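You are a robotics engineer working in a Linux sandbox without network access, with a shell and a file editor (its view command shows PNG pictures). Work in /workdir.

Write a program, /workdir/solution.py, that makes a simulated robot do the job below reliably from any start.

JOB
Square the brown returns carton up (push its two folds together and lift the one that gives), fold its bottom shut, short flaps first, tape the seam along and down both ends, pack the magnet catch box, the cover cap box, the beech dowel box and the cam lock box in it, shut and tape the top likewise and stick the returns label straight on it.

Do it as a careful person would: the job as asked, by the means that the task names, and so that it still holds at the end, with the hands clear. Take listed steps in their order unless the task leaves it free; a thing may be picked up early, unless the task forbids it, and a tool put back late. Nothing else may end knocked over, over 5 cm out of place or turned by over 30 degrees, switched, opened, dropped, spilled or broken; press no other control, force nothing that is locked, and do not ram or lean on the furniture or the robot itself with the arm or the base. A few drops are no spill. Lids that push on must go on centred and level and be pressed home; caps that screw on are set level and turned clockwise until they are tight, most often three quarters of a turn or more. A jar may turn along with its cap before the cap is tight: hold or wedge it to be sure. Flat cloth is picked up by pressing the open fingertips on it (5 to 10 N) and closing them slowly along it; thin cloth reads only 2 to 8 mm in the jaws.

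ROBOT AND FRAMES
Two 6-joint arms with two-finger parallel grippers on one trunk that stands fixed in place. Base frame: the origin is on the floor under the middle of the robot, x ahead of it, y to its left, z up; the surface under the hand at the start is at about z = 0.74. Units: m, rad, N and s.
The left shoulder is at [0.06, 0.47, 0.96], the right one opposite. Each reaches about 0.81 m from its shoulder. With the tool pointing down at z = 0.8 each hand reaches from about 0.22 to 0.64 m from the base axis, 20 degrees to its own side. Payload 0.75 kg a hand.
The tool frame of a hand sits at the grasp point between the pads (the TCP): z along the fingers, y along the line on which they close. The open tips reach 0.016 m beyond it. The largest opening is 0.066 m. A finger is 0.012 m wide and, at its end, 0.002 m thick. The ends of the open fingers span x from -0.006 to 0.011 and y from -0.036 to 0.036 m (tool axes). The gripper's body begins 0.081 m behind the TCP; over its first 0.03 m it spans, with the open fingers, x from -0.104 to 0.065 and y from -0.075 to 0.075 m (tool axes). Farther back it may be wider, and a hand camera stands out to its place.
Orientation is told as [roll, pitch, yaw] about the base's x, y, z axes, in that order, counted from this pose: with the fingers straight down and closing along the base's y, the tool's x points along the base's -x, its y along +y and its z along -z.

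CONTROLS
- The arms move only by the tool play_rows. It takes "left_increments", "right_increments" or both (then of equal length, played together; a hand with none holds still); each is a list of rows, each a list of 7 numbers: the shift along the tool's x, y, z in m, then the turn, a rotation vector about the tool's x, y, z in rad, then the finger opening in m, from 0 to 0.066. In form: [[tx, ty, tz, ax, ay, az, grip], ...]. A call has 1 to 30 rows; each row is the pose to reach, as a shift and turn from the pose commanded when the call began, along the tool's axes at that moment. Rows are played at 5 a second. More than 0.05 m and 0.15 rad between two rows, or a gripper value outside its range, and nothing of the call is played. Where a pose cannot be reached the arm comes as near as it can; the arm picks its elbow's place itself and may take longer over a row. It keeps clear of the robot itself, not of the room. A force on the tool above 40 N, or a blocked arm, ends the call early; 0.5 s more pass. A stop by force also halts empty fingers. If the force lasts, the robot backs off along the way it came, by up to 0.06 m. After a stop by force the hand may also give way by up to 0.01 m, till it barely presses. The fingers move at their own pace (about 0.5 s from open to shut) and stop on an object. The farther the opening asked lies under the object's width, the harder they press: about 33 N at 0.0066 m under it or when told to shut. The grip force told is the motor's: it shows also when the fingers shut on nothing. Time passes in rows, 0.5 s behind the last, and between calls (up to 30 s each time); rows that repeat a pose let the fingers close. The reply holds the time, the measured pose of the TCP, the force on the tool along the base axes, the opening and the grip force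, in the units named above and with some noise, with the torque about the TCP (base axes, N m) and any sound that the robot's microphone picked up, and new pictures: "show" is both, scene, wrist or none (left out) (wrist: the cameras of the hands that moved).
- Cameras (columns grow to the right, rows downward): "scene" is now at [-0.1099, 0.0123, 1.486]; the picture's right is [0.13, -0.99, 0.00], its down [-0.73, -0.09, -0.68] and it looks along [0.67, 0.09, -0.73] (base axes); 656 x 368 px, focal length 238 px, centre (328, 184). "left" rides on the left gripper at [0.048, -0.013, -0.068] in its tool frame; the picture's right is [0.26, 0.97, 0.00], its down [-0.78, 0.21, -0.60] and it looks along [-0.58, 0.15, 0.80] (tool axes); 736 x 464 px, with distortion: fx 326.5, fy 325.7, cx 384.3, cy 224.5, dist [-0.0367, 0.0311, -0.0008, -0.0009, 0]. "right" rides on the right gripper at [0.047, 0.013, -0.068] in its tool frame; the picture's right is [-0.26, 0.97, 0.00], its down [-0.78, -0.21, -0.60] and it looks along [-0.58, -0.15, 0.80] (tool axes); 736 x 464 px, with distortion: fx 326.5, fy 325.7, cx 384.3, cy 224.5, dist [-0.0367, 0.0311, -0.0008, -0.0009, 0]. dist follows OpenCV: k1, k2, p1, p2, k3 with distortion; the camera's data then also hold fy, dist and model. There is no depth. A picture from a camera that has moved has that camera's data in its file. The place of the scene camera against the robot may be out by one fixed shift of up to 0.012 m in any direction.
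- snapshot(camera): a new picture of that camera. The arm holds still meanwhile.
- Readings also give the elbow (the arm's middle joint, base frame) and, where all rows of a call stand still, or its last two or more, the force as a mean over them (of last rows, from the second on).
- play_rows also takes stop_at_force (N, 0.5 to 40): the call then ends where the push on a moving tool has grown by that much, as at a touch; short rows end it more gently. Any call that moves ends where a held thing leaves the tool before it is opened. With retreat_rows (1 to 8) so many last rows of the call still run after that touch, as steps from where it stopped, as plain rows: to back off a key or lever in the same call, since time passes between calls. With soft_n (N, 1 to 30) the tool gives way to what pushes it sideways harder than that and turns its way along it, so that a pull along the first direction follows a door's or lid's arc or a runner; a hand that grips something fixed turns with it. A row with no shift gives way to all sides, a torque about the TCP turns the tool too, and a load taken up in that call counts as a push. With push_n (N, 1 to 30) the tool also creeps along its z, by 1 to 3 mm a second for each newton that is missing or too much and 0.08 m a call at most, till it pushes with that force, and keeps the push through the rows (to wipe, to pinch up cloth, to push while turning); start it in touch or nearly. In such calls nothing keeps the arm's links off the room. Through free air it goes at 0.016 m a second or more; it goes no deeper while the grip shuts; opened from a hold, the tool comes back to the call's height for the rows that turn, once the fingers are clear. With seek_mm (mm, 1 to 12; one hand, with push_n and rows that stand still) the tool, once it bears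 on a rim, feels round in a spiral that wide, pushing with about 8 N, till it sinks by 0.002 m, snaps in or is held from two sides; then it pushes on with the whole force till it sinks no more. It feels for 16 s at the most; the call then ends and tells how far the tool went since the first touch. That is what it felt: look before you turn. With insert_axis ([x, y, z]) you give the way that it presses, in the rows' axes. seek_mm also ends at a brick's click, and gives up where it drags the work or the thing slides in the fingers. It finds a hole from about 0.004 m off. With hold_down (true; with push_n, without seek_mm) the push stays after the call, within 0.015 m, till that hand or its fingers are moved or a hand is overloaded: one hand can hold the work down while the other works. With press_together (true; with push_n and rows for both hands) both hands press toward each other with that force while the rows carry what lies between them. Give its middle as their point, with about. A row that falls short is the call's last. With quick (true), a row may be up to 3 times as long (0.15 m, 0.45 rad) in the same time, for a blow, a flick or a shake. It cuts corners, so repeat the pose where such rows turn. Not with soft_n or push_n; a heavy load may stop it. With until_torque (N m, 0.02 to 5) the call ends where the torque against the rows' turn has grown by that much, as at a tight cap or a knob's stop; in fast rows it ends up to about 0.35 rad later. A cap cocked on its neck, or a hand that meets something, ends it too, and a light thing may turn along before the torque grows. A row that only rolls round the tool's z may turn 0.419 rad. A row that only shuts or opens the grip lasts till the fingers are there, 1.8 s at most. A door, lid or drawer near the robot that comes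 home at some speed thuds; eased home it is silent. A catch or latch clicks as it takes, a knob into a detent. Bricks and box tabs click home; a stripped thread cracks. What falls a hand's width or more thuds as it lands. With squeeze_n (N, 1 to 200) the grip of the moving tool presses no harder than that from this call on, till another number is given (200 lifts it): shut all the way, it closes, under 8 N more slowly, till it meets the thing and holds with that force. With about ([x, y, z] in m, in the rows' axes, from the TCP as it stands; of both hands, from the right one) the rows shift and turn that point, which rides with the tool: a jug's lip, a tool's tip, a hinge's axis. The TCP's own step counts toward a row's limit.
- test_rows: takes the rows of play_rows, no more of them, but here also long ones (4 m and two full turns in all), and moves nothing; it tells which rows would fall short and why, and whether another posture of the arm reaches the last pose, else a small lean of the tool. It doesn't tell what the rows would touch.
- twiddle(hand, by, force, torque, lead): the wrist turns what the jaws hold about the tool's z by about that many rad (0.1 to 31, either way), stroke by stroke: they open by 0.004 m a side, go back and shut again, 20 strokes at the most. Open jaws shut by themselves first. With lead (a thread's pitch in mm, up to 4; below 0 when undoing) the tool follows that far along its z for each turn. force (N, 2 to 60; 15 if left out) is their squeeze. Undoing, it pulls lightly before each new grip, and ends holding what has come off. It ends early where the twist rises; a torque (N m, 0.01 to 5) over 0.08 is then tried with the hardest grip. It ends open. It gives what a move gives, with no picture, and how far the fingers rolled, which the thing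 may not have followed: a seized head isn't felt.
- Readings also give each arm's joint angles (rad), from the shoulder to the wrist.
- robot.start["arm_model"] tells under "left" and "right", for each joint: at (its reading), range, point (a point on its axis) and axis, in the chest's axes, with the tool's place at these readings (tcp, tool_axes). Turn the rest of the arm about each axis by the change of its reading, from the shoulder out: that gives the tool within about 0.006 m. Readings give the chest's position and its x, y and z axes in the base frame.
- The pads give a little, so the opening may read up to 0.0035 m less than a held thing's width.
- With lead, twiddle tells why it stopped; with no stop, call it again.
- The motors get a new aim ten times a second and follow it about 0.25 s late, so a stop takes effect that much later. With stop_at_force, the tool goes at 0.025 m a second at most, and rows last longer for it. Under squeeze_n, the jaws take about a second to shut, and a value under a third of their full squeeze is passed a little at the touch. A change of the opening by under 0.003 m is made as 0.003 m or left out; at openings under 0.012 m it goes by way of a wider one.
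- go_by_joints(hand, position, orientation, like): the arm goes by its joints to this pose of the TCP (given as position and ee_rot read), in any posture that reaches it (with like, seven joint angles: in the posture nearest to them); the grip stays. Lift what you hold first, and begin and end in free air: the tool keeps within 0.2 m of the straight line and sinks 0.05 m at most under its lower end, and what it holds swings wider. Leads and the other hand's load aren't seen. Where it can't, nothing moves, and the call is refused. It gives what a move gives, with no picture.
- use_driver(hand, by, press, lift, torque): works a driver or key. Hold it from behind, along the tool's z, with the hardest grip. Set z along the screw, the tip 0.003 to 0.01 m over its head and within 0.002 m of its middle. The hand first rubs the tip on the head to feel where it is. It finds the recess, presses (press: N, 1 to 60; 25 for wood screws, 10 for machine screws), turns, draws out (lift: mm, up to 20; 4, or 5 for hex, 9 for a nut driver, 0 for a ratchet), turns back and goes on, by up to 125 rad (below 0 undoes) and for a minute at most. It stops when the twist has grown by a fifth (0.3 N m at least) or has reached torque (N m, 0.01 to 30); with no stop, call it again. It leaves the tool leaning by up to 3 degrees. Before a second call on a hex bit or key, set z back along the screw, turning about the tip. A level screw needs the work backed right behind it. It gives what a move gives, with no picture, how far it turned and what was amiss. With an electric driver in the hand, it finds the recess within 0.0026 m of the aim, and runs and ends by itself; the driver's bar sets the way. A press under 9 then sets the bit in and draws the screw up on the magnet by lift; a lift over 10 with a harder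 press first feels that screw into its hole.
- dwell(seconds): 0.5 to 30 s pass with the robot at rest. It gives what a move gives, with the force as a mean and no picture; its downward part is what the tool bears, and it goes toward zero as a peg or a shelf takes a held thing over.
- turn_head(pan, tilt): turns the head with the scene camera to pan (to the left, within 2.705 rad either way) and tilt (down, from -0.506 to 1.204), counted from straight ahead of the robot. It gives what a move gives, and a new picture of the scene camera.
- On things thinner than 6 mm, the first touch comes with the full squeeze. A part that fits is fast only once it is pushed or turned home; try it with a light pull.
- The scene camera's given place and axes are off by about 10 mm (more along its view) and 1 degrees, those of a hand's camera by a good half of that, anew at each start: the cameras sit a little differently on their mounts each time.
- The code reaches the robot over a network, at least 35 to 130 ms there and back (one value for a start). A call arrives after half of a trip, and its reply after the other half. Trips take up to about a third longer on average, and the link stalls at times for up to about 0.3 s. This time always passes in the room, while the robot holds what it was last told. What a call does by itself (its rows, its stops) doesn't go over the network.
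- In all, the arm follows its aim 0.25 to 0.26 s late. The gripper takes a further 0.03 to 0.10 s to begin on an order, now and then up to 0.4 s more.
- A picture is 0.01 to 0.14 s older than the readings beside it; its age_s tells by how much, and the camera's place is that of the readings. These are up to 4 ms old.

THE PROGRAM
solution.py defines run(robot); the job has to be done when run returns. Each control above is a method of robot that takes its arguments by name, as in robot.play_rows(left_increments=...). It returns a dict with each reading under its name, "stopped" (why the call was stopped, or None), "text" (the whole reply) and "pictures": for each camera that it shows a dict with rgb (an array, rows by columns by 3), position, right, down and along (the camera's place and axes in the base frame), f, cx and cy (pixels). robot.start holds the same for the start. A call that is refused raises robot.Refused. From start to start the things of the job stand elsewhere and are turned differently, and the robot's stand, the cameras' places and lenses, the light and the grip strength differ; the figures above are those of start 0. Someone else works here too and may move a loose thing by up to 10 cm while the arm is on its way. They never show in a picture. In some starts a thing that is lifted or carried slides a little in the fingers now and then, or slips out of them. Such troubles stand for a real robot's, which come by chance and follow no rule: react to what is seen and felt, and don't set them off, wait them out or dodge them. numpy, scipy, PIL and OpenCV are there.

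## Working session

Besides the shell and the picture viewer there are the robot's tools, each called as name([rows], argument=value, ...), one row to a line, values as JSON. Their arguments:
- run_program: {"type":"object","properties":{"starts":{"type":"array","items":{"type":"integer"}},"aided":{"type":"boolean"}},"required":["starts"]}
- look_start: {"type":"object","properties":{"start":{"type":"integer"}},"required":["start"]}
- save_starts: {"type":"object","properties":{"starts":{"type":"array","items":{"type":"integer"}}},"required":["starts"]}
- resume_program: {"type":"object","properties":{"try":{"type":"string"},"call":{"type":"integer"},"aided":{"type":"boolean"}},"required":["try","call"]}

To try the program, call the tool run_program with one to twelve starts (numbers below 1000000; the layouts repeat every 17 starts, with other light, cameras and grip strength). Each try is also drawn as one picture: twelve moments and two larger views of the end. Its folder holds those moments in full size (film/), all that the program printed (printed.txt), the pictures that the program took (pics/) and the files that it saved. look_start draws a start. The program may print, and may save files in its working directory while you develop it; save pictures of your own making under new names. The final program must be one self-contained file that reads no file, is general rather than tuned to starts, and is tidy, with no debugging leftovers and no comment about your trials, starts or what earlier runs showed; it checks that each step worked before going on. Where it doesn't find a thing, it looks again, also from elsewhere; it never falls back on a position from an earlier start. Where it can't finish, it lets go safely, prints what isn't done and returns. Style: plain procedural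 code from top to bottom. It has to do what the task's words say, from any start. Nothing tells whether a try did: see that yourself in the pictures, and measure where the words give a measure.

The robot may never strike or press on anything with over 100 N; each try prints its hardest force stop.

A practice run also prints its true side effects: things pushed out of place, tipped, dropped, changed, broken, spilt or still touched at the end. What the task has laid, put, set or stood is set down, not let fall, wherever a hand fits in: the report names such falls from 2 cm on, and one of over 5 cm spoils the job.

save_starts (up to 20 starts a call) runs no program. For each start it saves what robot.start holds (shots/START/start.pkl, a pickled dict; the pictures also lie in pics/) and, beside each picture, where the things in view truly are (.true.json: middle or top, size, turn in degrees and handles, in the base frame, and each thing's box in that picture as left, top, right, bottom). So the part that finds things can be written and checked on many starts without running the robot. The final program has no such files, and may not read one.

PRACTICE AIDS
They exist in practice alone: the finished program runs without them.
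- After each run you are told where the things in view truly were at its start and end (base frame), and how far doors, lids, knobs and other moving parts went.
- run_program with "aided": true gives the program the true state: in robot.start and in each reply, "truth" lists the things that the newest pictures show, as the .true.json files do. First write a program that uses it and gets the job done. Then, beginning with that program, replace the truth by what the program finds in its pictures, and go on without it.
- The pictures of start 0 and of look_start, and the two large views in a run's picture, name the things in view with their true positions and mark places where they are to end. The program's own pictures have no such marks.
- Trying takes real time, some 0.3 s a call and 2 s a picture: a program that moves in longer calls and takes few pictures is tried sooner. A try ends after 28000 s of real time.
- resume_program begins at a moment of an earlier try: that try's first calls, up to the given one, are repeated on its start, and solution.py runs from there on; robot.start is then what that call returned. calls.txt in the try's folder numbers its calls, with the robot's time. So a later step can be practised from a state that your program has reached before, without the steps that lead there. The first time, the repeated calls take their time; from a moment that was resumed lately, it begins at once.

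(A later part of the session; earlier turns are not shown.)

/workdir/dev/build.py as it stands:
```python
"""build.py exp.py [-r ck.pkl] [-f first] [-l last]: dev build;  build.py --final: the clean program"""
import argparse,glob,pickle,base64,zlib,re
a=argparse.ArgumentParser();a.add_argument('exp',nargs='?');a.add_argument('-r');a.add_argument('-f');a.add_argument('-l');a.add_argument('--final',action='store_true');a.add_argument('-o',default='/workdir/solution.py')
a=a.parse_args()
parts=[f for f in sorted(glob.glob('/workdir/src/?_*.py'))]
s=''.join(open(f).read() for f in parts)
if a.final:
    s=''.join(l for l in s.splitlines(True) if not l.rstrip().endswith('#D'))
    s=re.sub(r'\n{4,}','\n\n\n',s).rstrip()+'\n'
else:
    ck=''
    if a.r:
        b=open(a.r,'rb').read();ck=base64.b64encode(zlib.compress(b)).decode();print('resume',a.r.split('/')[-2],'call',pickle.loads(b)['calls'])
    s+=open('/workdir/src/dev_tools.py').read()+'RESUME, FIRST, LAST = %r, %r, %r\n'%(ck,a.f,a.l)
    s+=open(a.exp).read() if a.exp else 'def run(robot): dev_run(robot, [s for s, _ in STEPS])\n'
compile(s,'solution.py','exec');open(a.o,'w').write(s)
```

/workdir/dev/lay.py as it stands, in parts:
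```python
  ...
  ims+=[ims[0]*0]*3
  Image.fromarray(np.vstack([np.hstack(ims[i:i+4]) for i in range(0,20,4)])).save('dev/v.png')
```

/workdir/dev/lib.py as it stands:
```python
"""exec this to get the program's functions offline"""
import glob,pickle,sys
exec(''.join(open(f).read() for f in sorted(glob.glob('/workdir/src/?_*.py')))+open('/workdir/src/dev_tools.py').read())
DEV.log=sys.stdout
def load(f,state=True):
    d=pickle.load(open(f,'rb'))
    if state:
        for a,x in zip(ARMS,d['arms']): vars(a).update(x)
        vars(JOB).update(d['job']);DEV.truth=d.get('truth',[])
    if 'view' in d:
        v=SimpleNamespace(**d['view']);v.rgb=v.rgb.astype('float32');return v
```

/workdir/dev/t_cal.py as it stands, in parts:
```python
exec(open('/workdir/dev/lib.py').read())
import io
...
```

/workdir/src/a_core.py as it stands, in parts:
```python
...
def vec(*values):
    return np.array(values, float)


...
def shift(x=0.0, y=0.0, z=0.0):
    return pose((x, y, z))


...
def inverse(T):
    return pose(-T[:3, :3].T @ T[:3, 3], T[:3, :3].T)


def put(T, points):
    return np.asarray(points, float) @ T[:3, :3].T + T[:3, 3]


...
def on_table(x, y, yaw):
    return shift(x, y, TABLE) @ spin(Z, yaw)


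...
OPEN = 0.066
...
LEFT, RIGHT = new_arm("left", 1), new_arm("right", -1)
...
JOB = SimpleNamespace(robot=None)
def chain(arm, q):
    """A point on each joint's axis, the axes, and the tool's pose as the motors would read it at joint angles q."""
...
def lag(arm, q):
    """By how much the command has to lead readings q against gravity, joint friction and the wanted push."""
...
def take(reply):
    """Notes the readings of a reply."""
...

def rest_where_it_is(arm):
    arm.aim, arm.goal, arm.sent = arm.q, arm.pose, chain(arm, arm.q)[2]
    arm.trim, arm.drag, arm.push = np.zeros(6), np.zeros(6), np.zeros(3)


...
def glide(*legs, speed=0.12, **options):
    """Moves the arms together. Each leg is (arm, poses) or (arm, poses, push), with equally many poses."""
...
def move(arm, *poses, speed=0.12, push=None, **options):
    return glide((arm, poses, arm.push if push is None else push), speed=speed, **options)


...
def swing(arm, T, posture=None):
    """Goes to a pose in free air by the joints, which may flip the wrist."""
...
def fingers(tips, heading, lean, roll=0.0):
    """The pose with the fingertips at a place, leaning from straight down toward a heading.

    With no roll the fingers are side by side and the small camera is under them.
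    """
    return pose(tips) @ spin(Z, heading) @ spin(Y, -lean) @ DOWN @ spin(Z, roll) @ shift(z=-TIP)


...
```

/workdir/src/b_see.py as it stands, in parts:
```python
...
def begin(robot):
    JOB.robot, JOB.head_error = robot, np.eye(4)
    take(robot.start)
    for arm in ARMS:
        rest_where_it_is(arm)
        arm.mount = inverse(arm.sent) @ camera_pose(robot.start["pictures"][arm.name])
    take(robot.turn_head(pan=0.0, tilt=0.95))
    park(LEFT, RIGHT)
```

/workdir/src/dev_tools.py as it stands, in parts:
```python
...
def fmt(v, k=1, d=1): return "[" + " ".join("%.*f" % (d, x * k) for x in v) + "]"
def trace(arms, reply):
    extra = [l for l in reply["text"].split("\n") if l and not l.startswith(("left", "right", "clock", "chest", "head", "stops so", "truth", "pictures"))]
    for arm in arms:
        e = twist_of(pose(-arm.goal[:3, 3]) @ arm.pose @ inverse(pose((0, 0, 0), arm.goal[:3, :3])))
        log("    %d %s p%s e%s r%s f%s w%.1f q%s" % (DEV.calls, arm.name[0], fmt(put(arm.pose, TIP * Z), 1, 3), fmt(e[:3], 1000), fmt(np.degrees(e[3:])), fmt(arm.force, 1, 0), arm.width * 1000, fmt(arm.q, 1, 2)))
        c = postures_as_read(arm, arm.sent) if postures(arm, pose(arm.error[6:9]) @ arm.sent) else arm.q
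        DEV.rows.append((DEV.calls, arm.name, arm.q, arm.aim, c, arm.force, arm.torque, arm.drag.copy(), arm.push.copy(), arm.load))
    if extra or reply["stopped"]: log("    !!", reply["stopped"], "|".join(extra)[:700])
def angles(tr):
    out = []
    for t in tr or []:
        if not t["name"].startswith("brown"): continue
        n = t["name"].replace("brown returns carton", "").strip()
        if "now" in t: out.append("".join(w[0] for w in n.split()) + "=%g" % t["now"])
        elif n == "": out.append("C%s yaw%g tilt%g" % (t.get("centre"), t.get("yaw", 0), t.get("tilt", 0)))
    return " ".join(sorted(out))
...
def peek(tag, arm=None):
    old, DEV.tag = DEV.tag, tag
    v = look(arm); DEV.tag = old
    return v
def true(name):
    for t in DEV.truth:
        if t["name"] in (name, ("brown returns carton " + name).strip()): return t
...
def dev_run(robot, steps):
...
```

```bash
cd /workdir; ls runs | tail -2; dev/lg 012
```

```text
011_start3
012_start3
== sq call 47 t=0 real 0
    48 l p[0.405 0.132 0.841] e[-0.8 0.2 1.0] r[-0.2 -0.1 -0.2] f[-7 6 1] w66.0 q[0.65 0.44 1.72 0.40 0.77 -1.15]
    49 r p[0.400 -0.267 0.843] e[1.1 0.6 2.7] r[-0.1 -0.5 -0.2] f[-5 -2 2] w66.0 q[0.35 0.25 2.02 0.47 0.79 -1.50]
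    50 l p[0.408 0.124 0.763] e[1.4 -1.6 2.6] r[0.1 -0.0 -0.3] f[-7 5 2] w66.0 q[0.67 0.62 1.71 0.47 0.61 -1.24]
    50 r p[0.398 -0.262 0.762] e[-0.4 0.7 1.7] r[0.2 -0.1 0.2] f[1 0 4] w15.0 q[0.36 0.45 2.06 0.62 0.58 -1.69]
    51 l p[0.406 0.125 0.758] e[0.0 -0.1 -2.0] r[-0.0 -0.1 0.2] f[3 -2 1] w66.0 q[0.67 0.62 1.73 0.49 0.59 -1.24]
    51 r p[0.400 -0.262 0.760] e[1.2 0.8 0.4] r[-0.2 -0.3 0.1] f[-6 -2 4] w15.0 q[0.37 0.45 2.05 0.61 0.58 -1.68]
    52 l p[0.404 0.125 0.759] e[-2.2 -0.1 -0.8] r[0.4 0.3 -0.7] f[-2 2 -5] w66.0 q[0.67 0.62 1.72 0.48 0.60 -1.25]
    52 r p[0.397 -0.264 0.759] e[-0.9 -0.7 -1.4] r[0.0 0.1 -0.1] f[1 2 1] w15.0 q[0.36 0.46 2.06 0.62 0.58 -1.69]
    53 l p[0.406 0.124 0.761] e[-0.2 -0.9 1.1] r[-0.0 -0.1 0.6] f[7 -6 -4] w66.0 q[0.67 0.61 1.73 0.48 0.59 -1.23]
    53 r p[0.401 -0.263 0.761] e[2.9 -0.4 1.0] r[-0.1 0.0 -0.2] f[-1 0 -4] w15.0 q[0.36 0.46 2.04 0.61 0.59 -1.67]
    54 l p[0.408 0.122 0.748] e[1.5 -0.5 3.7] r[-0.5 -0.9 0.5] f[-3 3 3] w66.0 q[0.67 0.64 1.73 0.51 0.55 -1.27]
    54 r p[0.402 -0.260 0.746] e[3.5 1.1 2.5] r[0.0 -0.5 -0.0] f[-3 -2 4] w15.0 q[0.37 0.50 2.04 0.65 0.55 -1.72]
  v001s_down t=67 C[0.41, 0.005, 0.742] yaw-90 tilt0 bbf=0 btf=0 bw=178 fbf=0 ftf=0 lbf=0 ltf=0 lw=2
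    56 l p[0.405 0.118 0.745] e[-1.0 1.3 1.4] r[-0.3 -0.1 0.4] f[-7 6 2] w66.0 q[0.68 0.66 1.71 0.51 0.56 -1.25]
    56 r p[0.402 -0.252 0.745] e[3.6 -0.0 1.4] r[-0.1 -0.5 0.0] f[-5 -2 2] w15.0 q[0.39 0.51 2.03 0.64 0.54 -1.69]
    57 l p[0.406 0.112 0.748] e[-0.7 -4.9 4.2] r[-0.6 -0.4 -0.3] f[-2 8 5] w66.0 q[0.69 0.66 1.70 0.50 0.57 -1.25]
    57 r p[0.402 -0.248 0.746] e[3.0 3.6 2.1] r[0.2 -0.5 0.2] f[-3 -7 3] w15.2 q[0.40 0.51 2.03 0.65 0.54 -1.69]
  v002s_squeezed t=70 C[0.41, 0.007, 0.742] yaw-90 tilt0 bbf=0 btf=0 bw=178 fbf=0 ftf=0 lbf=0 ltf=0 lw=2
  v003r_sq t=70 
  v004l_sq t=70 
    61 l p[0.406 0.112 0.748] e[-0.7 -4.9 4.2] r[-0.6 -0.5 -0.5] f[-2 9 6] w66.0 q[0.69 0.66 1.70 0.50 0.57 -1.25]
    61 r p[0.399 -0.249 0.761] e[0.6 1.9 0.7] r[-0.0 0.5 0.1] f[0 -6 -5] w15.0 q[0.40 0.47 2.02 0.61 0.59 -1.64]
  v005s_phi8 t=71 C[0.41, 0.007, 0.746] yaw-90 tilt2 bbf=0 bw=178 fbf=0 lbf=0 ltf=0 lw=2 rbf=-0 rtf=-0 rw=2
    63 l p[0.406 0.113 0.748] e[0.0 -4.2 4.2] r[-0.6 -0.5 -0.5] f[-2 12 8] w66.0 q[0.68 0.66 1.70 0.50 0.57 -1.25]
    63 r p[0.401 -0.245 0.791] e[2.6 -2.1 0.7] r[0.1 -0.3 -0.3] f[0 -11 -4] w15.0 q[0.41 0.39 2.01 0.55 0.65 -1.55]
  v006s_phi20 t=73 C[0.41, 0.008, 0.755] yaw-90 tilt7 bbf=0 bw=178 fbf=0 lbf=0 ltf=0 lw=2 rbf=-0 rtf=-0 rw=2
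    65 l p[0.408 0.115 0.748] e[1.5 -1.5 4.1] r[-0.5 -0.5 -0.7] f[-6 13 12] w66.0 q[0.68 0.66 1.70 0.50 0.57 -1.26]
    65 r p[0.408 -0.233 0.835] e[9.0 -15.4 -0.0] r[-1.0 -1.0 -0.6] f[1 -21 -1] w15.0 q[0.44 0.31 1.94 0.44 0.76 -1.39]
  v007s_phi40 t=75 C[0.413, 0.014, 0.768] yaw-89 tilt15 bw=178 fbf=0 ftf=0 lbf=0 ltf=0 lw=2 rbf=-0 rtf=-0 rw=2
    67 l p[0.413 0.121 0.749] e[6.6 4.1 4.7] r[-0.2 -0.2 1.0] f[-6 18 16] w65.6 q[0.66 0.66 1.70 0.49 0.57 -1.24]
    67 r p[0.423 -0.215 0.873] e[24.2 -37.5 4.0] r[-1.7 -1.5 -2.9] f[-5 -35 9] w15.0 q[0.48 0.29 1.82 0.36 0.86 -1.23]
  v008s_phi60 t=77 C[0.421, 0.023, 0.779] yaw-87 tilt21 bw=178 fbf=0 ftf=0 lbf=0 ltf=0 lw=2.1 rbf=-0 rtf=-0 rw=2
    69 l p[0.416 0.124 0.749] e[9.4 6.7 4.7] r[-0.2 -0.0 2.3] f[-0 1 4] w65.8 q[0.66 0.66 1.70 0.49 0.57 -1.22]
    69 r p[0.433 -0.210 0.881] e[34.7 -81.6 -6.0] r[-1.9 -1.6 -4.9] f[2 1 1] w15.0 q[0.48 0.30 1.77 0.34 0.89 -1.17]
    !! stopped in row 5 (right hand): the force on the tool passed its limit at 40 N (the readings are from after the stop); the commanded pose is now
  v009s_phi80 t=79 C[0.427, 0.026, 0.782] yaw-86 tilt22 bw=178 fbf=0 ftf=0 lbf=0 ltf=0 lw=2 rbf=-0 rtf=-0 rw=2
    71 l p[0.425 0.133 0.754] e[8.6 9.1 5.8] r[0.4 -0.2 1.6] f[0 2 3] w65.8 q[0.63 0.64 1.70 0.47 0.58 -1.20]
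    71 r p[0.446 -0.180 0.904] e[47.1 -77.8 15.5] r[-0.8 -3.3 -6.1] f[3 1 0] w15.0 q[0.53 0.33 1.66 0.31 0.92 -1.07]
    !! stopped in row 12 (right hand): the force on the tool passed its limit at 40 N (the readings are from after the stop); the commanded pose is no
  v010s_phi90 t=82 C[0.435, 0.048, 0.789] yaw-85 tilt27 bw=178 fbf=0 ftf=0 lbf=0 ltf=0 lw=2 rbf=-0 rtf=-0 rw=2
    73 r p[0.446 -0.230 0.942] e[-0.1 0.2 7.7] r[0.8 -0.6 -0.1] f[7 4 -1] w15.0 q[0.42 0.20 1.71 0.34 1.01 -1.17]
  v011s_free t=83 C[0.435, 0.043, 0.742] yaw-85 tilt0 bw=178 fbf=0.2 ftf=-0 lbf=0.2 ltf=0.2 lw=2 rw=2
  v012s_later t=89 C[0.435, 0.043, 0.742] yaw-85 tilt0 bw=178 fbf=0.2 ftf=-0 lbf=0.2 ltf=0.2 lw=2 rw=2
  v013s_later t=94 C[0.435, 0.043, 0.742] yaw-85 tilt0 bw=178 fbf=0.2 ftf=-0 lbf=0.2 ltf=0.2 lw=2 rw=2
== end call 78 t=94 real 61
```

```bash
cd /workdir; cat > dev/kp.py <<'E'
exec(open('/workdir/dev/lib.py').read())
from PIL import Image
D=[]
for f,last in [(x.split(':')[0],int(x.split(':')[1]) if ':' in x else 9999) for x in sys.argv[1:]]:
    for n,h,q,aim,c,F,M,drag,push,ld in pickle.load(open(glob.glob('runs/'+f+'*/rows.pkl')[0],'rb')):
        if n>last: continue
        arm=LEFT if h=='left' else RIGHT;P,A,T=chain(arm,q)
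        tau=-(np.sum(A*np.cross(T[:3,3]-P,F),1)+A@M)
        arm.drag[:]=0;sag=lag(arm,q)
        sh,el,wr=P[0],P[2],P[3]
        ms=((1,0.8,0.2*sh+0.8*el),(2,0.8,0.4*el+0.6*wr),(4,0.75,wr+0.07*T[:3,2]),(5,0.1,put(T,(-0.08,0,-0.125))))
        g=np.array([sum(A[j]@np.cross(p-P[j],-9.8*m*Z) for k,m,p in ms if k>=j) for j in range(6)])
        D.append((c-q,tau,g,drag,q-aim,np.abs(push).sum()))
E,TAU,G,DR,ER,PU=map(np.array,zip(*D))
im=np.full((480,6*240,3),255,'uint8')
for j in range(6):
    A=np.c_[TAU[:,j],G[:,j],np.ones(len(E))];x=np.linalg.lstsq(A,E[:,j],rcond=None)[0]
    r=E[:,j]-A@x;ok=np.abs(r)<3*np.median(np.abs(r))*1.5;x=np.linalg.lstsq(A[ok],E[ok,j],rcond=None)[0]
    fr=(PU==0)&(np.abs(DR[:,j])==1)&ok
    B=np.c_[DR[:,j],DR[:,j]*np.abs(G[:,j]),G[:,j],np.ones(len(E))];y=np.linalg.lstsq(B[fr],E[fr,j],rcond=None)[0]
    print(j,'Kp %.1f  g %.2f c %.2f res %.2f'%(1/x[0],x[1]*1000,x[2]*1000,(E[ok,j]-A[ok]@x).std()*1000),'| fric',(y*1000).round(2),'res %.2f'%((E[fr,j]-B[fr]@y).std()*1000))
    for t,e,p in zip(TAU[:,j],E[:,j]-x[1]*G[:,j],PU):
        cv2.circle(im,(int(j*240+120+110*t/np.abs(TAU[:,j]).max()),int(240-230*e/np.abs(E[:,j]).max())),2,(255,0,0) if p else (0,0,255),-1)
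Image.fromarray(im).save('dev/v.png')
E
python3 dev/kp.py 010_start3 010_start8 012:68
```

```text
0 Kp 204.5  g 0.00 c 0.41 res 5.39 | fric [ 3.87  0.    0.   -1.04] res 2.16
1 Kp 338.2  g -0.14 c -14.78 res 16.86 | fric [10.88  1.1  -2.25 -5.17] res 5.27
2 Kp 310.7  g -2.59 c 3.57 res 4.89 | fric [ 4.16  1.04 -2.54  3.29] res 4.90
3 Kp 124.7  g -24.50 c -0.12 res 5.23 | fric [  4.97 -18.36 -28.37  -0.2 ] res 3.66
4 Kp -6307.6  g -7.50 c -0.75 res 6.12 | fric [ 4.98 -2.93 -5.13 -0.11] res 4.23
5 Kp 16.7  g -15.57 c -0.99 res 6.60 | fric [ 4.79 -6.29  7.17 -0.4 ] res 4.47
```

View /workdir/dev/v.png

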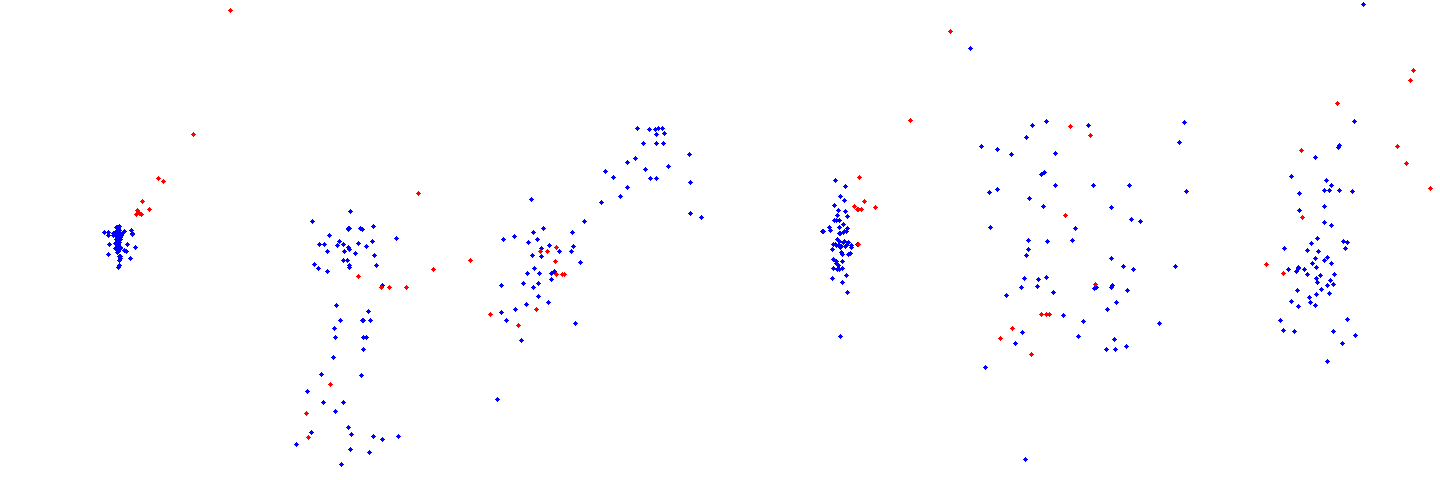

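```bash
cd /workdir; cat >> dev/kp.py <<'E'
np.set_printoptions(precision=2,suppress=True,linewidth=150)
print('free std',TAU[PU==0].std(0),'max',np.abs(TAU[PU==0]).max(0))
for t,e,g,d in zip(TAU[PU>0],E[PU>0],G[PU>0],DR[PU>0]): print(t,(e*1000).round(0),d.round(0))
print()
for t,e,g,d in list(zip(TAU[PU==0],E[PU==0],G[PU==0],DR[PU==0]))[-14:]: print(t,(e*1000).round(0),d.round(0))
E
python3 dev/kp.py 010_start3 010_start8 012:68 | tail -n +7
```

```text
free std [0.59 0.9  2.4  0.26 1.66 0.04] max [1.66 2.66 4.09 0.71 3.32 0.09]
[ 1.74  0.88 -1.41  0.71 -0.91  0.22] [ 11. -12. -13.  10.  -7.   6.] [ 1.  1. -1. -1.  1.  1.]
[ 1.78 -0.06 -1.77  0.59 -0.45 -0.04] [13. -9. -9. 11.  2.  3.] [ 1.  1. -1. -1. -1.  1.]
[ 2.19  1.21 -1.51  0.75 -1.    0.18] [ 11. -12. -13.  10.  -7.   9.] [ 1.  1. -1. -1.  1.  1.]
[ 2.39 -2.15 -1.74  0.81  0.47 -0.07] [ 17. -45.  -7.  17.  -3.  -4.] [ 1. -1. -1. -1.  1.  1.]
[ 3.05  1.95 -1.74  0.87 -1.16  0.16] [ 13. -12. -13.  10.  -7.  11.] [ 1.  1. -1. -1.  1.  1.]
[ 4.04 -2.23 -2.54  1.45  0.31 -0.04] [ 27. -40. -17.  11.   8.  11.] [ 1. -1. -1. -1.  1.  1.]
[ 1.99  3.06 -2.37  0.74 -2.02  0.19] [12. -8. -9.  3. -8. 20.] [ 1.  1. -1. -1.  1.  1.]
[ 7.63 -1.24 -3.25  2.86 -0.28  0.04] [ 46. -33. -20.  30.   8.  16.] [ 1. -1. -1. -1.  1.  1.]
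[ 4.58  4.57 -2.09  1.01 -1.47 -0.11] [ 26.  -6.  -9.  12. -10.  -3.] [ 1.  1. -1. -1.  1.  1.]
[11.45  2.44 -4.39  4.46 -2.39  0.18] [100.  10. -20.  48.  -8.  19.] [ 1.  1. -1. -1.  1.  1.]

[-0.19 -0.49 -2.92  0.33 -1.76  0.01] [  4.  -3. -18.   1.  -5.   2.] [ 1.  1. -1.  1. -1. -1.]
[-0.28  0.02 -1.83  0.23 -1.26  0.02] [  0.   2. -13.  11.  -3. -14.] [ 1.  1. -1.  1. -1. -1.]
[-0.63 -0.44 -2.73  0.24 -1.64  0.05] [  2.  -7.  -2.  15. -18. -12.] [ 1.  1. -1.  1. -1. -1.]
[ 0.02  1.51  1.08 -0.13 -0.04  0.06] [ 2. -1.  1.  3. -7. -0.] [ 1.  1.  1.  1. -1. -1.]
[ 0.14  0.96  1.5  -0.09  0.5   0.06] [  2. -11.   8.   9.  -4.  -9.] [ 1.  1.  1.  1. -1. -1.]
[-0.32  0.28 -1.94  0.11 -1.28 -0.04] [  0.  -3. -12.  -1.  -3.   4.] [ 1.  1. -1. -1. -1.  1.]
[ 0.04 -2.66 -2.27  0.27 -0.51 -0.02] [  0. -47.  -6.   6.  -7.  -7.] [ 1. -1. -1. -1.  1. -1.]
[-0.51  0.62  0.81 -0.17  0.25  0.05] [-4. -5.  0.  3.  9. -0.] [-1.  1.  1.  1.  1. -1.]
[ 0.06 -0.49  2.48 -0.17  1.4   0.07] [ -8. -43.   8.  16.  -9. -11.] [-1. -1.  1.  1. -1.  1.]
[-0.19 -1.54 -1.11  0.16 -0.15 -0.  ] [ -2. -37.  -5.   3.   1.  -1.] [-1. -1. -1. -1.  1.  1.]
[ 0.09  0.55 -0.98  0.15 -0.75  0.03] [  1.   2. -19.   5.   6.  -5.] [ 1.  1. -1.  1. -1. -1.]
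[ 0.08  0.53 -1.04  0.18 -0.78  0.03] [  1.  -1.  -7.  12.  -4. -11.] [ 1.  1. -1.  1. -1. -1.]
[-0.39 -0.87 -3.13  0.31 -1.44  0.01] [  3.  -1. -22.  -8.   8.   7.] [ 1.  1. -1. -1.  1.  1.]
[-0.37 -0.19 -2.    0.17 -1.02 -0.02] [ 3. -4. -7.  5. -3. -0.] [ 1.  1. -1. -1. -1.  1.]
```

```bash
cd /workdir; sed -i 's/^STIFFNESS = .*/STIFFNESS = vec(160.0, 120.0, 230.0, 100.0, 100.0, 20.0)/' src/a_core.py
python3 - <<'E'
s=open('/workdir/src/a_core.py').read()
s=s.replace('''def rest_where_it_is(arm):
    arm.aim, arm.goal, arm.sent = arm.q, arm.pose, chain(arm, arm.q)[2]
    arm.trim, arm.drag, arm.push = np.zeros(6), np.zeros(6), np.zeros(3)
''','''def rest_where_it_is(arm):
    arm.trim, arm.drag, arm.push = np.zeros(6), np.zeros(6), np.zeros(3)
    arm.aim, arm.goal, arm.sent = arm.q, arm.pose, chain(arm, arm.q + lag(arm, arm.q))[2]
''')
open('/workdir/src/a_core.py','w').write(s)
s=open('/workdir/src/b_see.py').read()
s=s.replace("arm.mount = inverse(arm.sent) @","arm.mount = inverse(arm.pose) @")
open('/workdir/src/b_see.py','w').write(s)
E
cat > dev/x2.py <<'E'
def now():
    w = true("left wall") or true("right wall"); return w["now"]
def sq():
    F = JOB.flat; d = F[:3, 1]
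    for n, (ll, lr, lz, rl, rr, rz) in enumerate(((25, 0, 0.0, 30, 0, 0.006), (30, -90, 0.003, 30, 90, 0.008), (25, 0, 0.0, 30, 0, 0.004), (30, -90, 0.001, 30, 90, 0.006))):
        lp = lambda a, z: F @ fingers((0, a, z + (0.006 * math.sin(math.radians(ll)) if lr == 0 else 0)), -90, ll, lr)
        rp = lambda a, z: F @ fingers((-0.02, a, z), 90, rl, rr)
        RIGHT.grip = 0.015 if rr == 0 else 0; LEFT.grip = OPEN if lr == 0 else 0
        swing(LEFT, lp(0.125, 0.10)); swing(RIGHT, rp(-0.275, 0.10))
        glide((LEFT, [lp(0.118, 0.03), lp(0.116, lz)]), (RIGHT, [rp(-0.27, 0.03), rp(-0.268, rz)]), speed=0.06)
        glide((LEFT, [lp(0.110, lz)]), (RIGHT, [rp(-0.260, rz)]), speed=0.02)
        for f in (8, 18):
            glide((LEFT, [lp(0.110, lz)] * 3, -f * d), (RIGHT, [rp(-0.260, rz)] * 3, f * d), speed=0.02)
        peek("sq%d" % n); peek("sq", RIGHT); peek("sq", LEFT)
        for z in (0.012, 0.03):
            glide((LEFT, [lp(0.110, lz)]), (RIGHT, [rp(-0.258, rz + z)]), speed=0.02); peek("up%d" % n)
        if now() > 5: break
        glide((LEFT, [lp(0.110, lz)], 0 * d), (RIGHT, [rp(-0.260, rz)], 0 * d), speed=0.04)
        glide((LEFT, [lp(0.125, 0.01), lp(0.125, 0.1)]), (RIGHT, [rp(-0.275, 0.01), rp(-0.275, 0.1)]))
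        peek("off"); w = true("left wall"); F = on_table(*(vec(*w["centre"][:2]) - 0.03 * d[:2] + [-0.003, 0.002]), math.degrees(math.atan2(-w["axis"][1], -w["axis"][0])))
    else: return
    def arc(phi):
        f = math.radians(phi)
        return rp(-0.105 - 0.15 * math.cos(f) - 0.004, 0.15 * math.sin(f) + 0.002)
    last = 14
    for phi in (25, 40, 60, 80, 90):
        ph = np.linspace(last, phi, 5)[1:]; last = phi
        k = 8 if phi < 30 else 3
        glide((LEFT, [LEFT.goal] * 4, -k * d), (RIGHT, [arc(p) for p in ph], k * d), speed=0.04)
        peek("phi%d" % phi)
    move(RIGHT, shift(*(-0.05 * d + 0.03 * Z)) @ RIGHT.goal, push=0 * d)
    peek("free")
    for k in range(2):
        take(JOB.robot.dwell(seconds=5)); peek("later")
def run(robot): dev_run(robot, [calibrate, sq])
E
python3 dev/build.py dev/x2.py -r runs/011_start3/ck_sq.pkl
```

```text
resume 011_start3 call 47
```

resume_program(try="011_start3", call=47, aided=true)

```text
start 3: the program ran to its end; ended at 94 s after 29 calls; force stops 0; side effects: none; picture: runs/013_start3/film.png
truly, at the start (base frame, m): brown returns carton middle [0.41, 0.005, 0.742], turned -90.0 degrees; magnet catch box middle [0.447, 0.315, 0.767], turned 159.0 degrees; brown returns carton inside top [0.365, 0.005, 0.818], turned -90.0 degrees; cover cap box middle [0.35, 0.353, 0.767], turned 159.0 degrees; beech dowel box middle [0.412, 0.225, 0.767], turned 159.0 degrees; cam lock box middle [0.315, 0.263, 0.767], turned 159.0 degrees; returns label middle [0.514, -0.335, 0.815], turned -90.0 degrees; returns board middle [0.381, 0.289, 0.744], turned 159.0 degrees; brown returns carton back bottom flap middle [0.321, -0.145, 0.751], turned to 0.0 degrees (shut 90.0, open 0.0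); brown returns carton front bottom flap middle [0.321, 0.005, 0.742], turned to 0.0 degrees (shut 90.0, open 0.0); brown returns carton back wall middle [0.41, -0.145, 0.751], turned to 178.0 degrees (shut 90.0, open 0.0); brown returns carton left bottom flap middle [0.325, 0.035, 0.748], turned to 0.0 degrees (shut 90.0, open 0.0); brown returns carton left wall middle [0.41, 0.035, 0.748], turned to 2.0 degrees (shut 90.0, open 0.0); brown returns carton back top flap middle [0.499, -0.145, 0.751], turned to 0.0 degrees (shut 90.0, open 0.0); brown returns carton front top flap middle [0.499, 0.005, 0.742], turned to 0.0 degrees (shut 90.0, open 0.0); brown returns carton left top flap middle [0.495, 0.035, 0.748], turned to 0.0 degrees (shut 90.0, open 0.0)
truly, at the end (base frame, m): brown returns carton middle [0.412, -0.02, 0.742], turned -91.0 degrees; magnet catch box middle [0.447, 0.315, 0.767], turned 159.0 degrees; brown returns carton inside top [0.367, -0.019, 0.818], turned -91.0 degrees; cover cap box middle [0.35, 0.353, 0.767], turned 159.0 degrees; beech dowel box middle [0.412, 0.225, 0.767], turned 159.0 degrees; cam lock box middle [0.315, 0.263, 0.767], turned 159.0 degrees; returns label middle [0.514, -0.335, 0.815], turned -90.0 degrees; brown returns carton left wall middle [0.412, 0.018, 0.777], turned to 24.5 degrees (shut 90.0, open 0.0); brown returns carton back wall middle [0.409, -0.156, 0.808], turned to 155.5 degrees (shut 90.0, open 0.0); brown returns carton left bottom flap middle [0.327, 0.019, 0.777], turned to -0.0 degrees (shut 90.0, open 0.0); brown returns carton left top flap middle [0.497, 0.016, 0.777], turned to -0.0 degrees (shut 90.0, open 0.0); brown returns carton back bottom flap middle [0.321, -0.155, 0.808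], turned to -0.0 degrees (shut 90.0, open 0.0); brown returns carton front bottom flap middle [0.323, -0.018, 0.742], turned to 1.0 degrees (shut 90.0, open 0.0); brown returns carton front top flap middle [0.5, -0.021, 0.742], turned to 0.4 degrees (shut 90.0, open 0.0); brown returns carton back top flap middle [0.498, -0.158, 0.808], turned to 0.0 degrees (shut 90.0, open 0.0); returns board middle [0.381, 0.289, 0.744], turned 159.0 degrees
truly, parts that move: brown returns carton back bottom flap turns from 90 (shut) to 0 (open) degrees: 0 at the start, -0.1 to 0 on the way, -0 at the end; brown returns carton front bottom flap turns from 90 (shut) to 0 (open) degrees: 0 at the start, 0 to 1.2 on the way, 1 at the end; brown returns carton back wall turns from 90 (shut) to 0 (open) degrees: 178 at the start, 105.4 to 178 on the way, 155.5 at the end; brown returns carton left bottom flap turns from 90 (shut) to 0 (open) degrees: 0 at the start, 0 to 0 on the way, -0 at the end; brown returns carton left wall turns from 90 (shut) to 0 (open) degrees: 2 at the start, 2 to 74.7 on the way, 24.5 at the end; brown returns carton back top flap turns from 90 (shut) to 0 (open) degrees: 0 at the start, 0 to 0 on the way, 0 at the end; brown returns carton front top flap turns from 90 (shut) to 0 (open) degrees: 0 at the start, 0 to 0.5 on the way, 0.4 at the end; brown returns carton left top flap turns from 90 (shut) to 0 (open) degrees: 0 at the start, 0 to 0 on the way, -0 at the end
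```

```bash
cd /workdir; dev/lg 013 | sed 's/ q\[.*//; s/ [lrfb][bt]f=-\?0\b//g'
```

```text
== sq call 47 t=0 real 0
    48 l p[0.406 0.132 0.843] e[-0.6 -0.4 0.7] r[-0.0 -0.1 -0.2] f[-7 6 1] w66.0
    49 r p[0.389 -0.267 0.842] e[0.9 0.7 2.2] r[-0.2 -0.2 0.1] f[-5 -2 2] w66.0
    50 l p[0.406 0.122 0.745] e[-0.2 -1.3 2.4] r[-0.0 0.1 -0.4] f[-6 5 3] w66.0
    50 r p[0.392 -0.260 0.748] e[3.8 1.5 2.5] r[0.0 -0.8 0.1] f[-2 -1 4] w15.0
    51 l p[0.407 0.119 0.745] e[0.9 2.3 2.8] r[0.2 -0.2 -0.6] f[-8 9 6] w66.0
    51 r p[0.391 -0.253 0.747] e[2.9 0.4 1.2] r[0.1 -0.4 -0.3] f[-5 -2 4] w15.0
    52 l p[0.406 0.114 0.746] e[-0.2 -3.2 3.8] r[0.1 -0.3 -0.6] f[-4 9 4] w66.0
    52 r p[0.391 -0.249 0.747] e[2.6 3.5 1.5] r[0.1 -0.4 -0.3] f[-3 -8 3] w15.0
    53 l p[0.407 0.113 0.747] e[1.1 -3.7 4.8] r[0.2 -0.6 -0.9] f[-4 20 2] w66.0
    53 r p[0.393 -0.249 0.748] e[4.0 4.0 2.3] r[0.1 -0.8 0.2] f[-3 -18 3] w14.8
  v001s_sq0 t=68 C[0.412, 0.006, 0.744] yaw-91 tilt1 bw=178.5 lw=2.4 rw=2
  v002r_sq t=68 
  v003l_sq t=68 
    57 l p[0.408 0.113 0.747] e[1.4 -4.1 4.4] r[0.1 -0.7 -1.2] f[-3 19 2] w66.0
    57 r p[0.390 -0.249 0.761] e[2.2 1.9 2.6] r[-0.1 0.1 0.3] f[0 -16 -7] w15.0
  v004s_up0 t=69 C[0.411, 0.005, 0.744] yaw-91 tilt1.1 bw=173.4.7 lw=6.6.4 rw=6.6
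    59 l p[0.407 0.112 0.747] e[0.7 -4.8 4.4] r[0.1 -0.7 -1.2] f[-2 18 1] w66.0
    59 r p[0.390 -0.247 0.779] e[1.8 4.1 3.0] r[0.2 -0.5 0.5] f[5 -13 -4] w15.0
  v005s_up0 t=71 C[0.412, 0.004, 0.744] yaw-91 tilt1.1 bw=165.8.8 lw=14.2.4 rw=14.2
    61 l p[0.409 0.112 0.747] e[2.3 -4.9 4.8] r[-0.1 -1.0 -1.2] f[-1 9 2] w66.0
    61 r p[0.391 -0.238 0.806] e[2.7 -0.3 0.7] r[0.0 -0.2 0.2] f[-1 -9 -5] w15.0
  v006s_phi25 t=73 C[0.413, 0.004, 0.744] yaw-91 tilt1.1 bw=155.1 fbf=1.2 lw=24.9.4 rw=24.9
    63 l p[0.409 0.113 0.746] e[2.5 -3.8 3.2] r[-0.2 -0.8 -0.8] f[3 2 -0] w66.0
    63 r p[0.390 -0.219 0.839] e[1.4 -2.0 0.7] r[-0.3 -0.1 0.2] f[0 -4 -5] w15.0
  v007s_phi40 t=75 C[0.414, 0.005, 0.744] yaw-91 tilt1.1 bw=141.4 fbf=1.2 lw=38.6.4 rw=38.6
    65 l p[0.409 0.114 0.746] e[2.8 -3.3 3.1] r[-0.3 -0.6 -0.4] f[1 2 3] w66.0
    65 r p[0.390 -0.178 0.874] e[2.3 -1.1 1.8] r[0.0 -0.6 -0.0] f[0 -4 -2] w15.0
  v008s_phi60 t=77 C[0.414, 0.004, 0.743] yaw-91 tilt1.1 bw=119.4 fbf=1.2 lw=60.6.4 rw=60.6
    67 l p[0.411 0.117 0.745] e[4.9 -0.4 2.9] r[-0.2 -0.4 0.2] f[-1 11 5] w66.0
    67 r p[0.400 -0.143 0.890] e[11.5 -15.0 0.2] r[-1.3 -0.8 -1.2] f[-6 -23 5] w15.0
  v009s_phi80 t=80 C[0.415, 0.006, 0.743] yaw-92 tilt1.1 bw=106.4 fbf=1.2 lw=73.7.4 rw=73.6
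    69 l p[0.419 0.126 0.745] e[12.9 9.3 2.8] r[-0.1 -0.7 0.7] f[2 21 9] w66.0
    69 r p[0.407 -0.132 0.890] e[18.8 -29.5 -1.5] r[-2.4 -1.1 -1.7] f[-7 -35 4] w15.0
  v010s_phi90 t=81 C[0.423, 0.013, 0.742] yaw-91 tilt0.1 bw=105.4 fbf=1.2 lw=74.7.4 rw=74.7
    71 r p[0.386 -0.154 0.920] e[-1.7 -2.1 -1.7] r[-0.8 0.1 0.4] f[7 4 -1] w15.0
  v011s_free t=82 C[0.412, 0.0, 0.742] yaw-91 tilt0 bw=140.6 fbf=1.4 lw=39.4 rw=39.4
  v012s_later t=88 C[0.412, -0.02, 0.742] yaw-91 tilt0 bw=155.5 fbf=1.4 lw=24.5 rw=24.5
  v013s_later t=94 C[0.412, -0.02, 0.742] yaw-91 tilt0 bw=155.5 fbf=1.4 lw=24.5 rw=24.5
== end call 76 t=94 real 63
```

```bash
cd /workdir
python3 - <<'E'
s=open('/workdir/src/dev_tools.py').read()
s=s.replace('''        if "now" in t: out.append("".join(w[0] for w in n.split()) + "=%g" % t["now"])''','''        if "now" in t:
            if abs(t["now"]) > 1.5: out.append("".join(w[0] for w in n.split()) + "=%.0f" % t["now"])''')
s=s.replace('''fmt(arm.q, 1, 2)))''','''fmt(arm.q, 1, 1)))''')
open('/workdir/src/dev_tools.py','w').write(s)
E
cat > dev/x2.py <<'E'
def sq():
    F = JOB.flat; d = F[:3, 1]
    lp = lambda a, z, lean=25: F @ fingers((0, a, z), -90, lean)
    rp = lambda a, z, lean=30: F @ fingers((-0.02, a, z), 90, lean)
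    RIGHT.grip = 0.015
    swing(LEFT, lp(0.125, 0.10)); swing(RIGHT, rp(-0.275, 0.10))
    glide((LEFT, [lp(0.118, 0.03), lp(0.116, 0.002)]), (RIGHT, [rp(-0.27, 0.03), rp(-0.268, 0.006)]), speed=0.06)
    glide((LEFT, [lp(0.110, 0.002)]), (RIGHT, [rp(-0.260, 0.006)]), speed=0.02)
    glide((LEFT, [lp(0.110, 0.002)] * 6, -18 * d), (RIGHT, [rp(-0.260, 0.006)] * 6, 18 * d), speed=0.02)
    glide((LEFT, [lp(0.110, 0.002)]), (RIGHT, [rp(-0.258, 0.036)]), speed=0.02); peek("up")
    def arc(phi, s=0.0):
        f = math.radians(phi)
        return rp(-0.105 - 0.15 * math.cos(f) - 0.005 + s, 0.15 * math.sin(f) + 0.003, np.interp(phi, (40, 90), (30, 12)))
    ph = np.linspace(14, 66, 9)[1:]
    glide((LEFT, [lp(0.110 - 0.03 * k / 8, 0.002 + 0.001 * k, 25 + k) for k in range(1, 9)], -3 * d), (RIGHT, [arc(p, -0.03 * (p - 14) / 52) for p in ph], 3 * d), speed=0.04)
    peek("phi66")
    ph = np.linspace(66, 80, 4)[1:]
    glide((LEFT, [LEFT.goal] * 3, 0 * d), (RIGHT, [arc(p, -0.03) for p in ph], 1 * d - 8 * Z), speed=0.04)
    peek("phi80"); peek("p", LEFT)
    move(LEFT, lp(0.13, 0.06, 40), lp(0.30, 0.16, 60)); peek("leftoff"); peek("p", LEFT)
    last = 80
    for phi in (100, 120, 140):
        ph = np.linspace(last, phi, 5)[1:]; last = phi
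        move(RIGHT, *[arc(p, -0.03) for p in ph], push=1 * d - (8 if phi < 110 else 3) * Z, speed=0.04)
        peek("phi%d" % phi); peek("p", LEFT)
    for phi in (120, 100):
        move(RIGHT, shift(z=0.005) @ arc(phi, -0.03), push=0 * d, speed=0.04); peek("back")
    move(RIGHT, shift(z=0.06) @ RIGHT.goal, push=0 * d)
    peek("free")
    for k in range(2):
        take(JOB.robot.dwell(seconds=5)); peek("later")
def run(robot): dev_run(robot, [calibrate, sq])
E
python3 dev/build.py dev/x2.py -r runs/011_start3/ck_sq.pkl
```

```text
resume 011_start3 call 47
```

resume_program(try="011_start3", call=47, aided=true)

```text
start 3: the program ran to its end; ended at 102 s after 34 calls; force stops 0; side effects: none; picture: runs/014_start3/film.png
truly, at the start (base frame, m): brown returns carton middle [0.41, 0.005, 0.742], turned -90.0 degrees; magnet catch box middle [0.447, 0.315, 0.767], turned 159.0 degrees; brown returns carton inside top [0.365, 0.005, 0.818], turned -90.0 degrees; cover cap box middle [0.35, 0.353, 0.767], turned 159.0 degrees; beech dowel box middle [0.412, 0.225, 0.767], turned 159.0 degrees; cam lock box middle [0.315, 0.263, 0.767], turned 159.0 degrees; returns label middle [0.514, -0.335, 0.815], turned -90.0 degrees; returns board middle [0.381, 0.289, 0.744], turned 159.0 degrees; brown returns carton back bottom flap middle [0.321, -0.145, 0.751], turned to 0.0 degrees (shut 90.0, open 0.0); brown returns carton front bottom flap middle [0.321, 0.005, 0.742], turned to 0.0 degrees (shut 90.0, open 0.0); brown returns carton back wall middle [0.41, -0.145, 0.751], turned to 178.0 degrees (shut 90.0, open 0.0); brown returns carton left bottom flap middle [0.325, 0.035, 0.748], turned to 0.0 degrees (shut 90.0, open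 0.0); brown returns carton left wall middle [0.41, 0.035, 0.748], turned to 2.0 degrees (shut 90.0, open 0.0); brown returns carton back top flap middle [0.499, -0.145, 0.751], turned to 0.0 degrees (shut 90.0, open 0.0); brown returns carton front top flap middle [0.499, 0.005, 0.742], turned to 0.0 degrees (shut 90.0, open 0.0); brown returns carton left top flap middle [0.495, 0.035, 0.748], turned to 0.0 degrees (shut 90.0, open 0.0)
truly, at the end (base frame, m): brown returns carton middle [0.417, 0.038, 0.742], turned -90.0 degrees; magnet catch box middle [0.447, 0.315, 0.767], turned 159.0 degrees; brown returns carton inside top [0.373, 0.038, 0.818], turned -90.0 degrees; cover cap box middle [0.35, 0.353, 0.767], turned 159.0 degrees; beech dowel box middle [0.412, 0.225, 0.767], turned 159.0 degrees; cam lock box middle [0.315, 0.263, 0.767], turned 159.0 degrees; returns label middle [0.514, -0.335, 0.815], turned -90.0 degrees; brown returns carton back wall middle [0.417, -0.097, 0.811], turned to 154.3 degrees (shut 90.0, open 0.0); returns board middle [0.381, 0.289, 0.744], turned 159.0 degrees; brown returns carton back bottom flap middle [0.328, -0.097, 0.811], turned to -0.1 degrees (shut 90.0, open 0.0); brown returns carton back top flap middle [0.506, -0.097, 0.811], turned to 0.0 degrees (shut 90.0, open 0.0); brown returns carton right bottom flap middle [0.332, -0.135, 0.775], turned to 0.5 degrees (shut 90.0, open 0.0); brown returns carton left wall middle [0.417, 0.077, 0.778], turned to 25.7 degrees (shut 90.0, open 0.0); brown returns carton left bottom flap middle [0.332, 0.077, 0.778], turned to -0.1 degrees (shut 90.0, open 0.0); brown returns carton front bottom flap middle [0.328, 0.038, 0.742], turned to 1.1 degrees (shut 90.0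, open 0.0); brown returns carton left top flap middle [0.502, 0.077, 0.778], turned to 0.0 degrees (shut 90.0, open 0.0)
truly, parts that move: brown returns carton back bottom flap turns from 90 (shut) to 0 (open) degrees: 0 at the start, -0.1 to 0 on the way, -0.1 at the end; brown returns carton front bottom flap turns from 90 (shut) to 0 (open) degrees: 0 at the start, 0 to 1.3 on the way, 1.1 at the end; brown returns carton back wall turns from 90 (shut) to 0 (open) degrees: 178 at the start, 99.7 to 178 on the way, 154.3 at the end; brown returns carton left bottom flap turns from 90 (shut) to 0 (open) degrees: 0 at the start, -0.1 to 0 on the way, -0.1 at the end; brown returns carton left wall turns from 90 (shut) to 0 (open) degrees: 2 at the start, 2 to 80.3 on the way, 25.7 at the end; brown returns carton back top flap turns from 90 (shut) to 0 (open) degrees: 0 at the start, 0 to 0 on the way, 0 at the end; brown returns carton front top flap turns from 90 (shut) to 0 (open) degrees: 0 at the start, 0 to 0 on the way, 0 at the end; brown returns carton left top flap turns from 90 (shut) to 0 (open) degrees: 0 at the start, 0 to 0 on the way, 0 at the end
```

```bash
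cd /workdir; dev/lg 014 | sed 's/ q\[.*//' | tail -n +10; python3 dev/mont.py runs/014*/v*l_p.pkl -c 3 -s 0.6 -f
```

```text
    53 l p[0.408 0.112 0.747] e[1.7 -4.9 5.3] r[-0.1 -0.8 -1.2] f[-5 18 1] w66.0
    53 r p[0.390 -0.246 0.780] e[1.2 4.7 3.7] r[0.2 -0.4 0.5] f[4 -11 -5] w15.0
  v001s_up t=69 C[0.412, 0.005, 0.744] yaw-91 tilt1 bw=166 lw=14 rw=14
    55 l p[0.407 0.085 0.752] e[0.2 -2.6 1.7] r[0.2 -0.7 -0.6] f[-6 7 2] w66.0
    55 r p[0.389 -0.193 0.883] e[0.6 0.9 2.7] r[0.3 -0.6 0.1] f[-6 -6 -0] w15.0
  v002s_phi66 t=74 C[0.413, -0.024, 0.748] yaw-91 tilt2 bw=112 lw=68 rw=68
    57 l p[0.408 0.085 0.752] e[1.5 -2.3 1.7] r[-0.2 -0.6 -0.5] f[-1 3 1] w66.0
    57 r p[0.392 -0.163 0.891] e[3.9 -4.3 0.1] r[-0.3 -0.4 -0.3] f[-6 -11 16] w15.0
  v003s_phi80 t=75 C[0.413, -0.024, 0.747] yaw-91 tilt3 bw=100 lw=80 rw=80
  v004l_p t=75 
    60 l p[0.404 0.306 0.898] e[-0.7 -1.0 -2.2] r[0.5 -0.1 -0.3] f[-2 -1 -6] w66.0
  v005s_leftoff t=78 C[0.417, 0.038, 0.742] yaw-90 tilt0 bw=154 rw=26
  v006l_p t=78 
    63 r p[0.383 -0.111 0.874] e[-4.3 -3.8 -16.6] r[-1.9 1.3 0.3] f[-6 -7 -0] w15.0
  v007s_phi100 t=81 C[0.417, 0.038, 0.742] yaw-90 tilt0 bw=154 lw=26 rw=26
  v008l_p t=81 
    66 r p[0.385 -0.059 0.867] e[-2.5 -1.2 -5.6] r[-0.9 0.4 0.3] f[-6 -8 -0] w15.0
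  v009s_phi120 t=83 C[0.417, 0.038, 0.742] yaw-90 tilt0 bw=154 lw=26 rw=26
  v010l_p t=83 
    69 r p[0.386 -0.020 0.834] e[-0.6 -2.1 -4.9] r[-0.8 0.3 0.3] f[-6 -8 2] w15.0
  v011s_phi140 t=86 C[0.417, 0.038, 0.742] yaw-90 tilt0 bw=154 lw=26 rw=26
  v012l_p t=86 
    72 r p[0.385 -0.060 0.876] e[-1.6 -1.9 -2.1] r[-0.5 0.6 0.2] f[8 8 -1] w15.0
  v013s_back t=88 C[0.417, 0.038, 0.742] yaw-90 tilt0 bw=154 lw=26 rw=26
    74 r p[0.388 -0.109 0.894] e[-0.0 -2.2 -2.1] r[-0.1 0.1 -0.1] f[7 8 0] w15.0
  v014s_back t=90 C[0.417, 0.038, 0.742] yaw-90 tilt0 bw=154 lw=26 rw=26
    76 r p[0.389 -0.109 0.954] e[1.2 -2.2 -2.0] r[-0.2 -0.2 0.0] f[0 0 -4] w15.0
  v015s_free t=91 C[0.417, 0.038, 0.742] yaw-90 tilt0 bw=154 lw=26 rw=26
  v016s_later t=97 C[0.417, 0.038, 0.742] yaw-90 tilt0 bw=154 lw=26 rw=26
  v017s_later t=102 C[0.417, 0.038, 0.742] yaw-90 tilt0 bw=154 lw=26 rw=26
== end call 81 t=102 real 64
```

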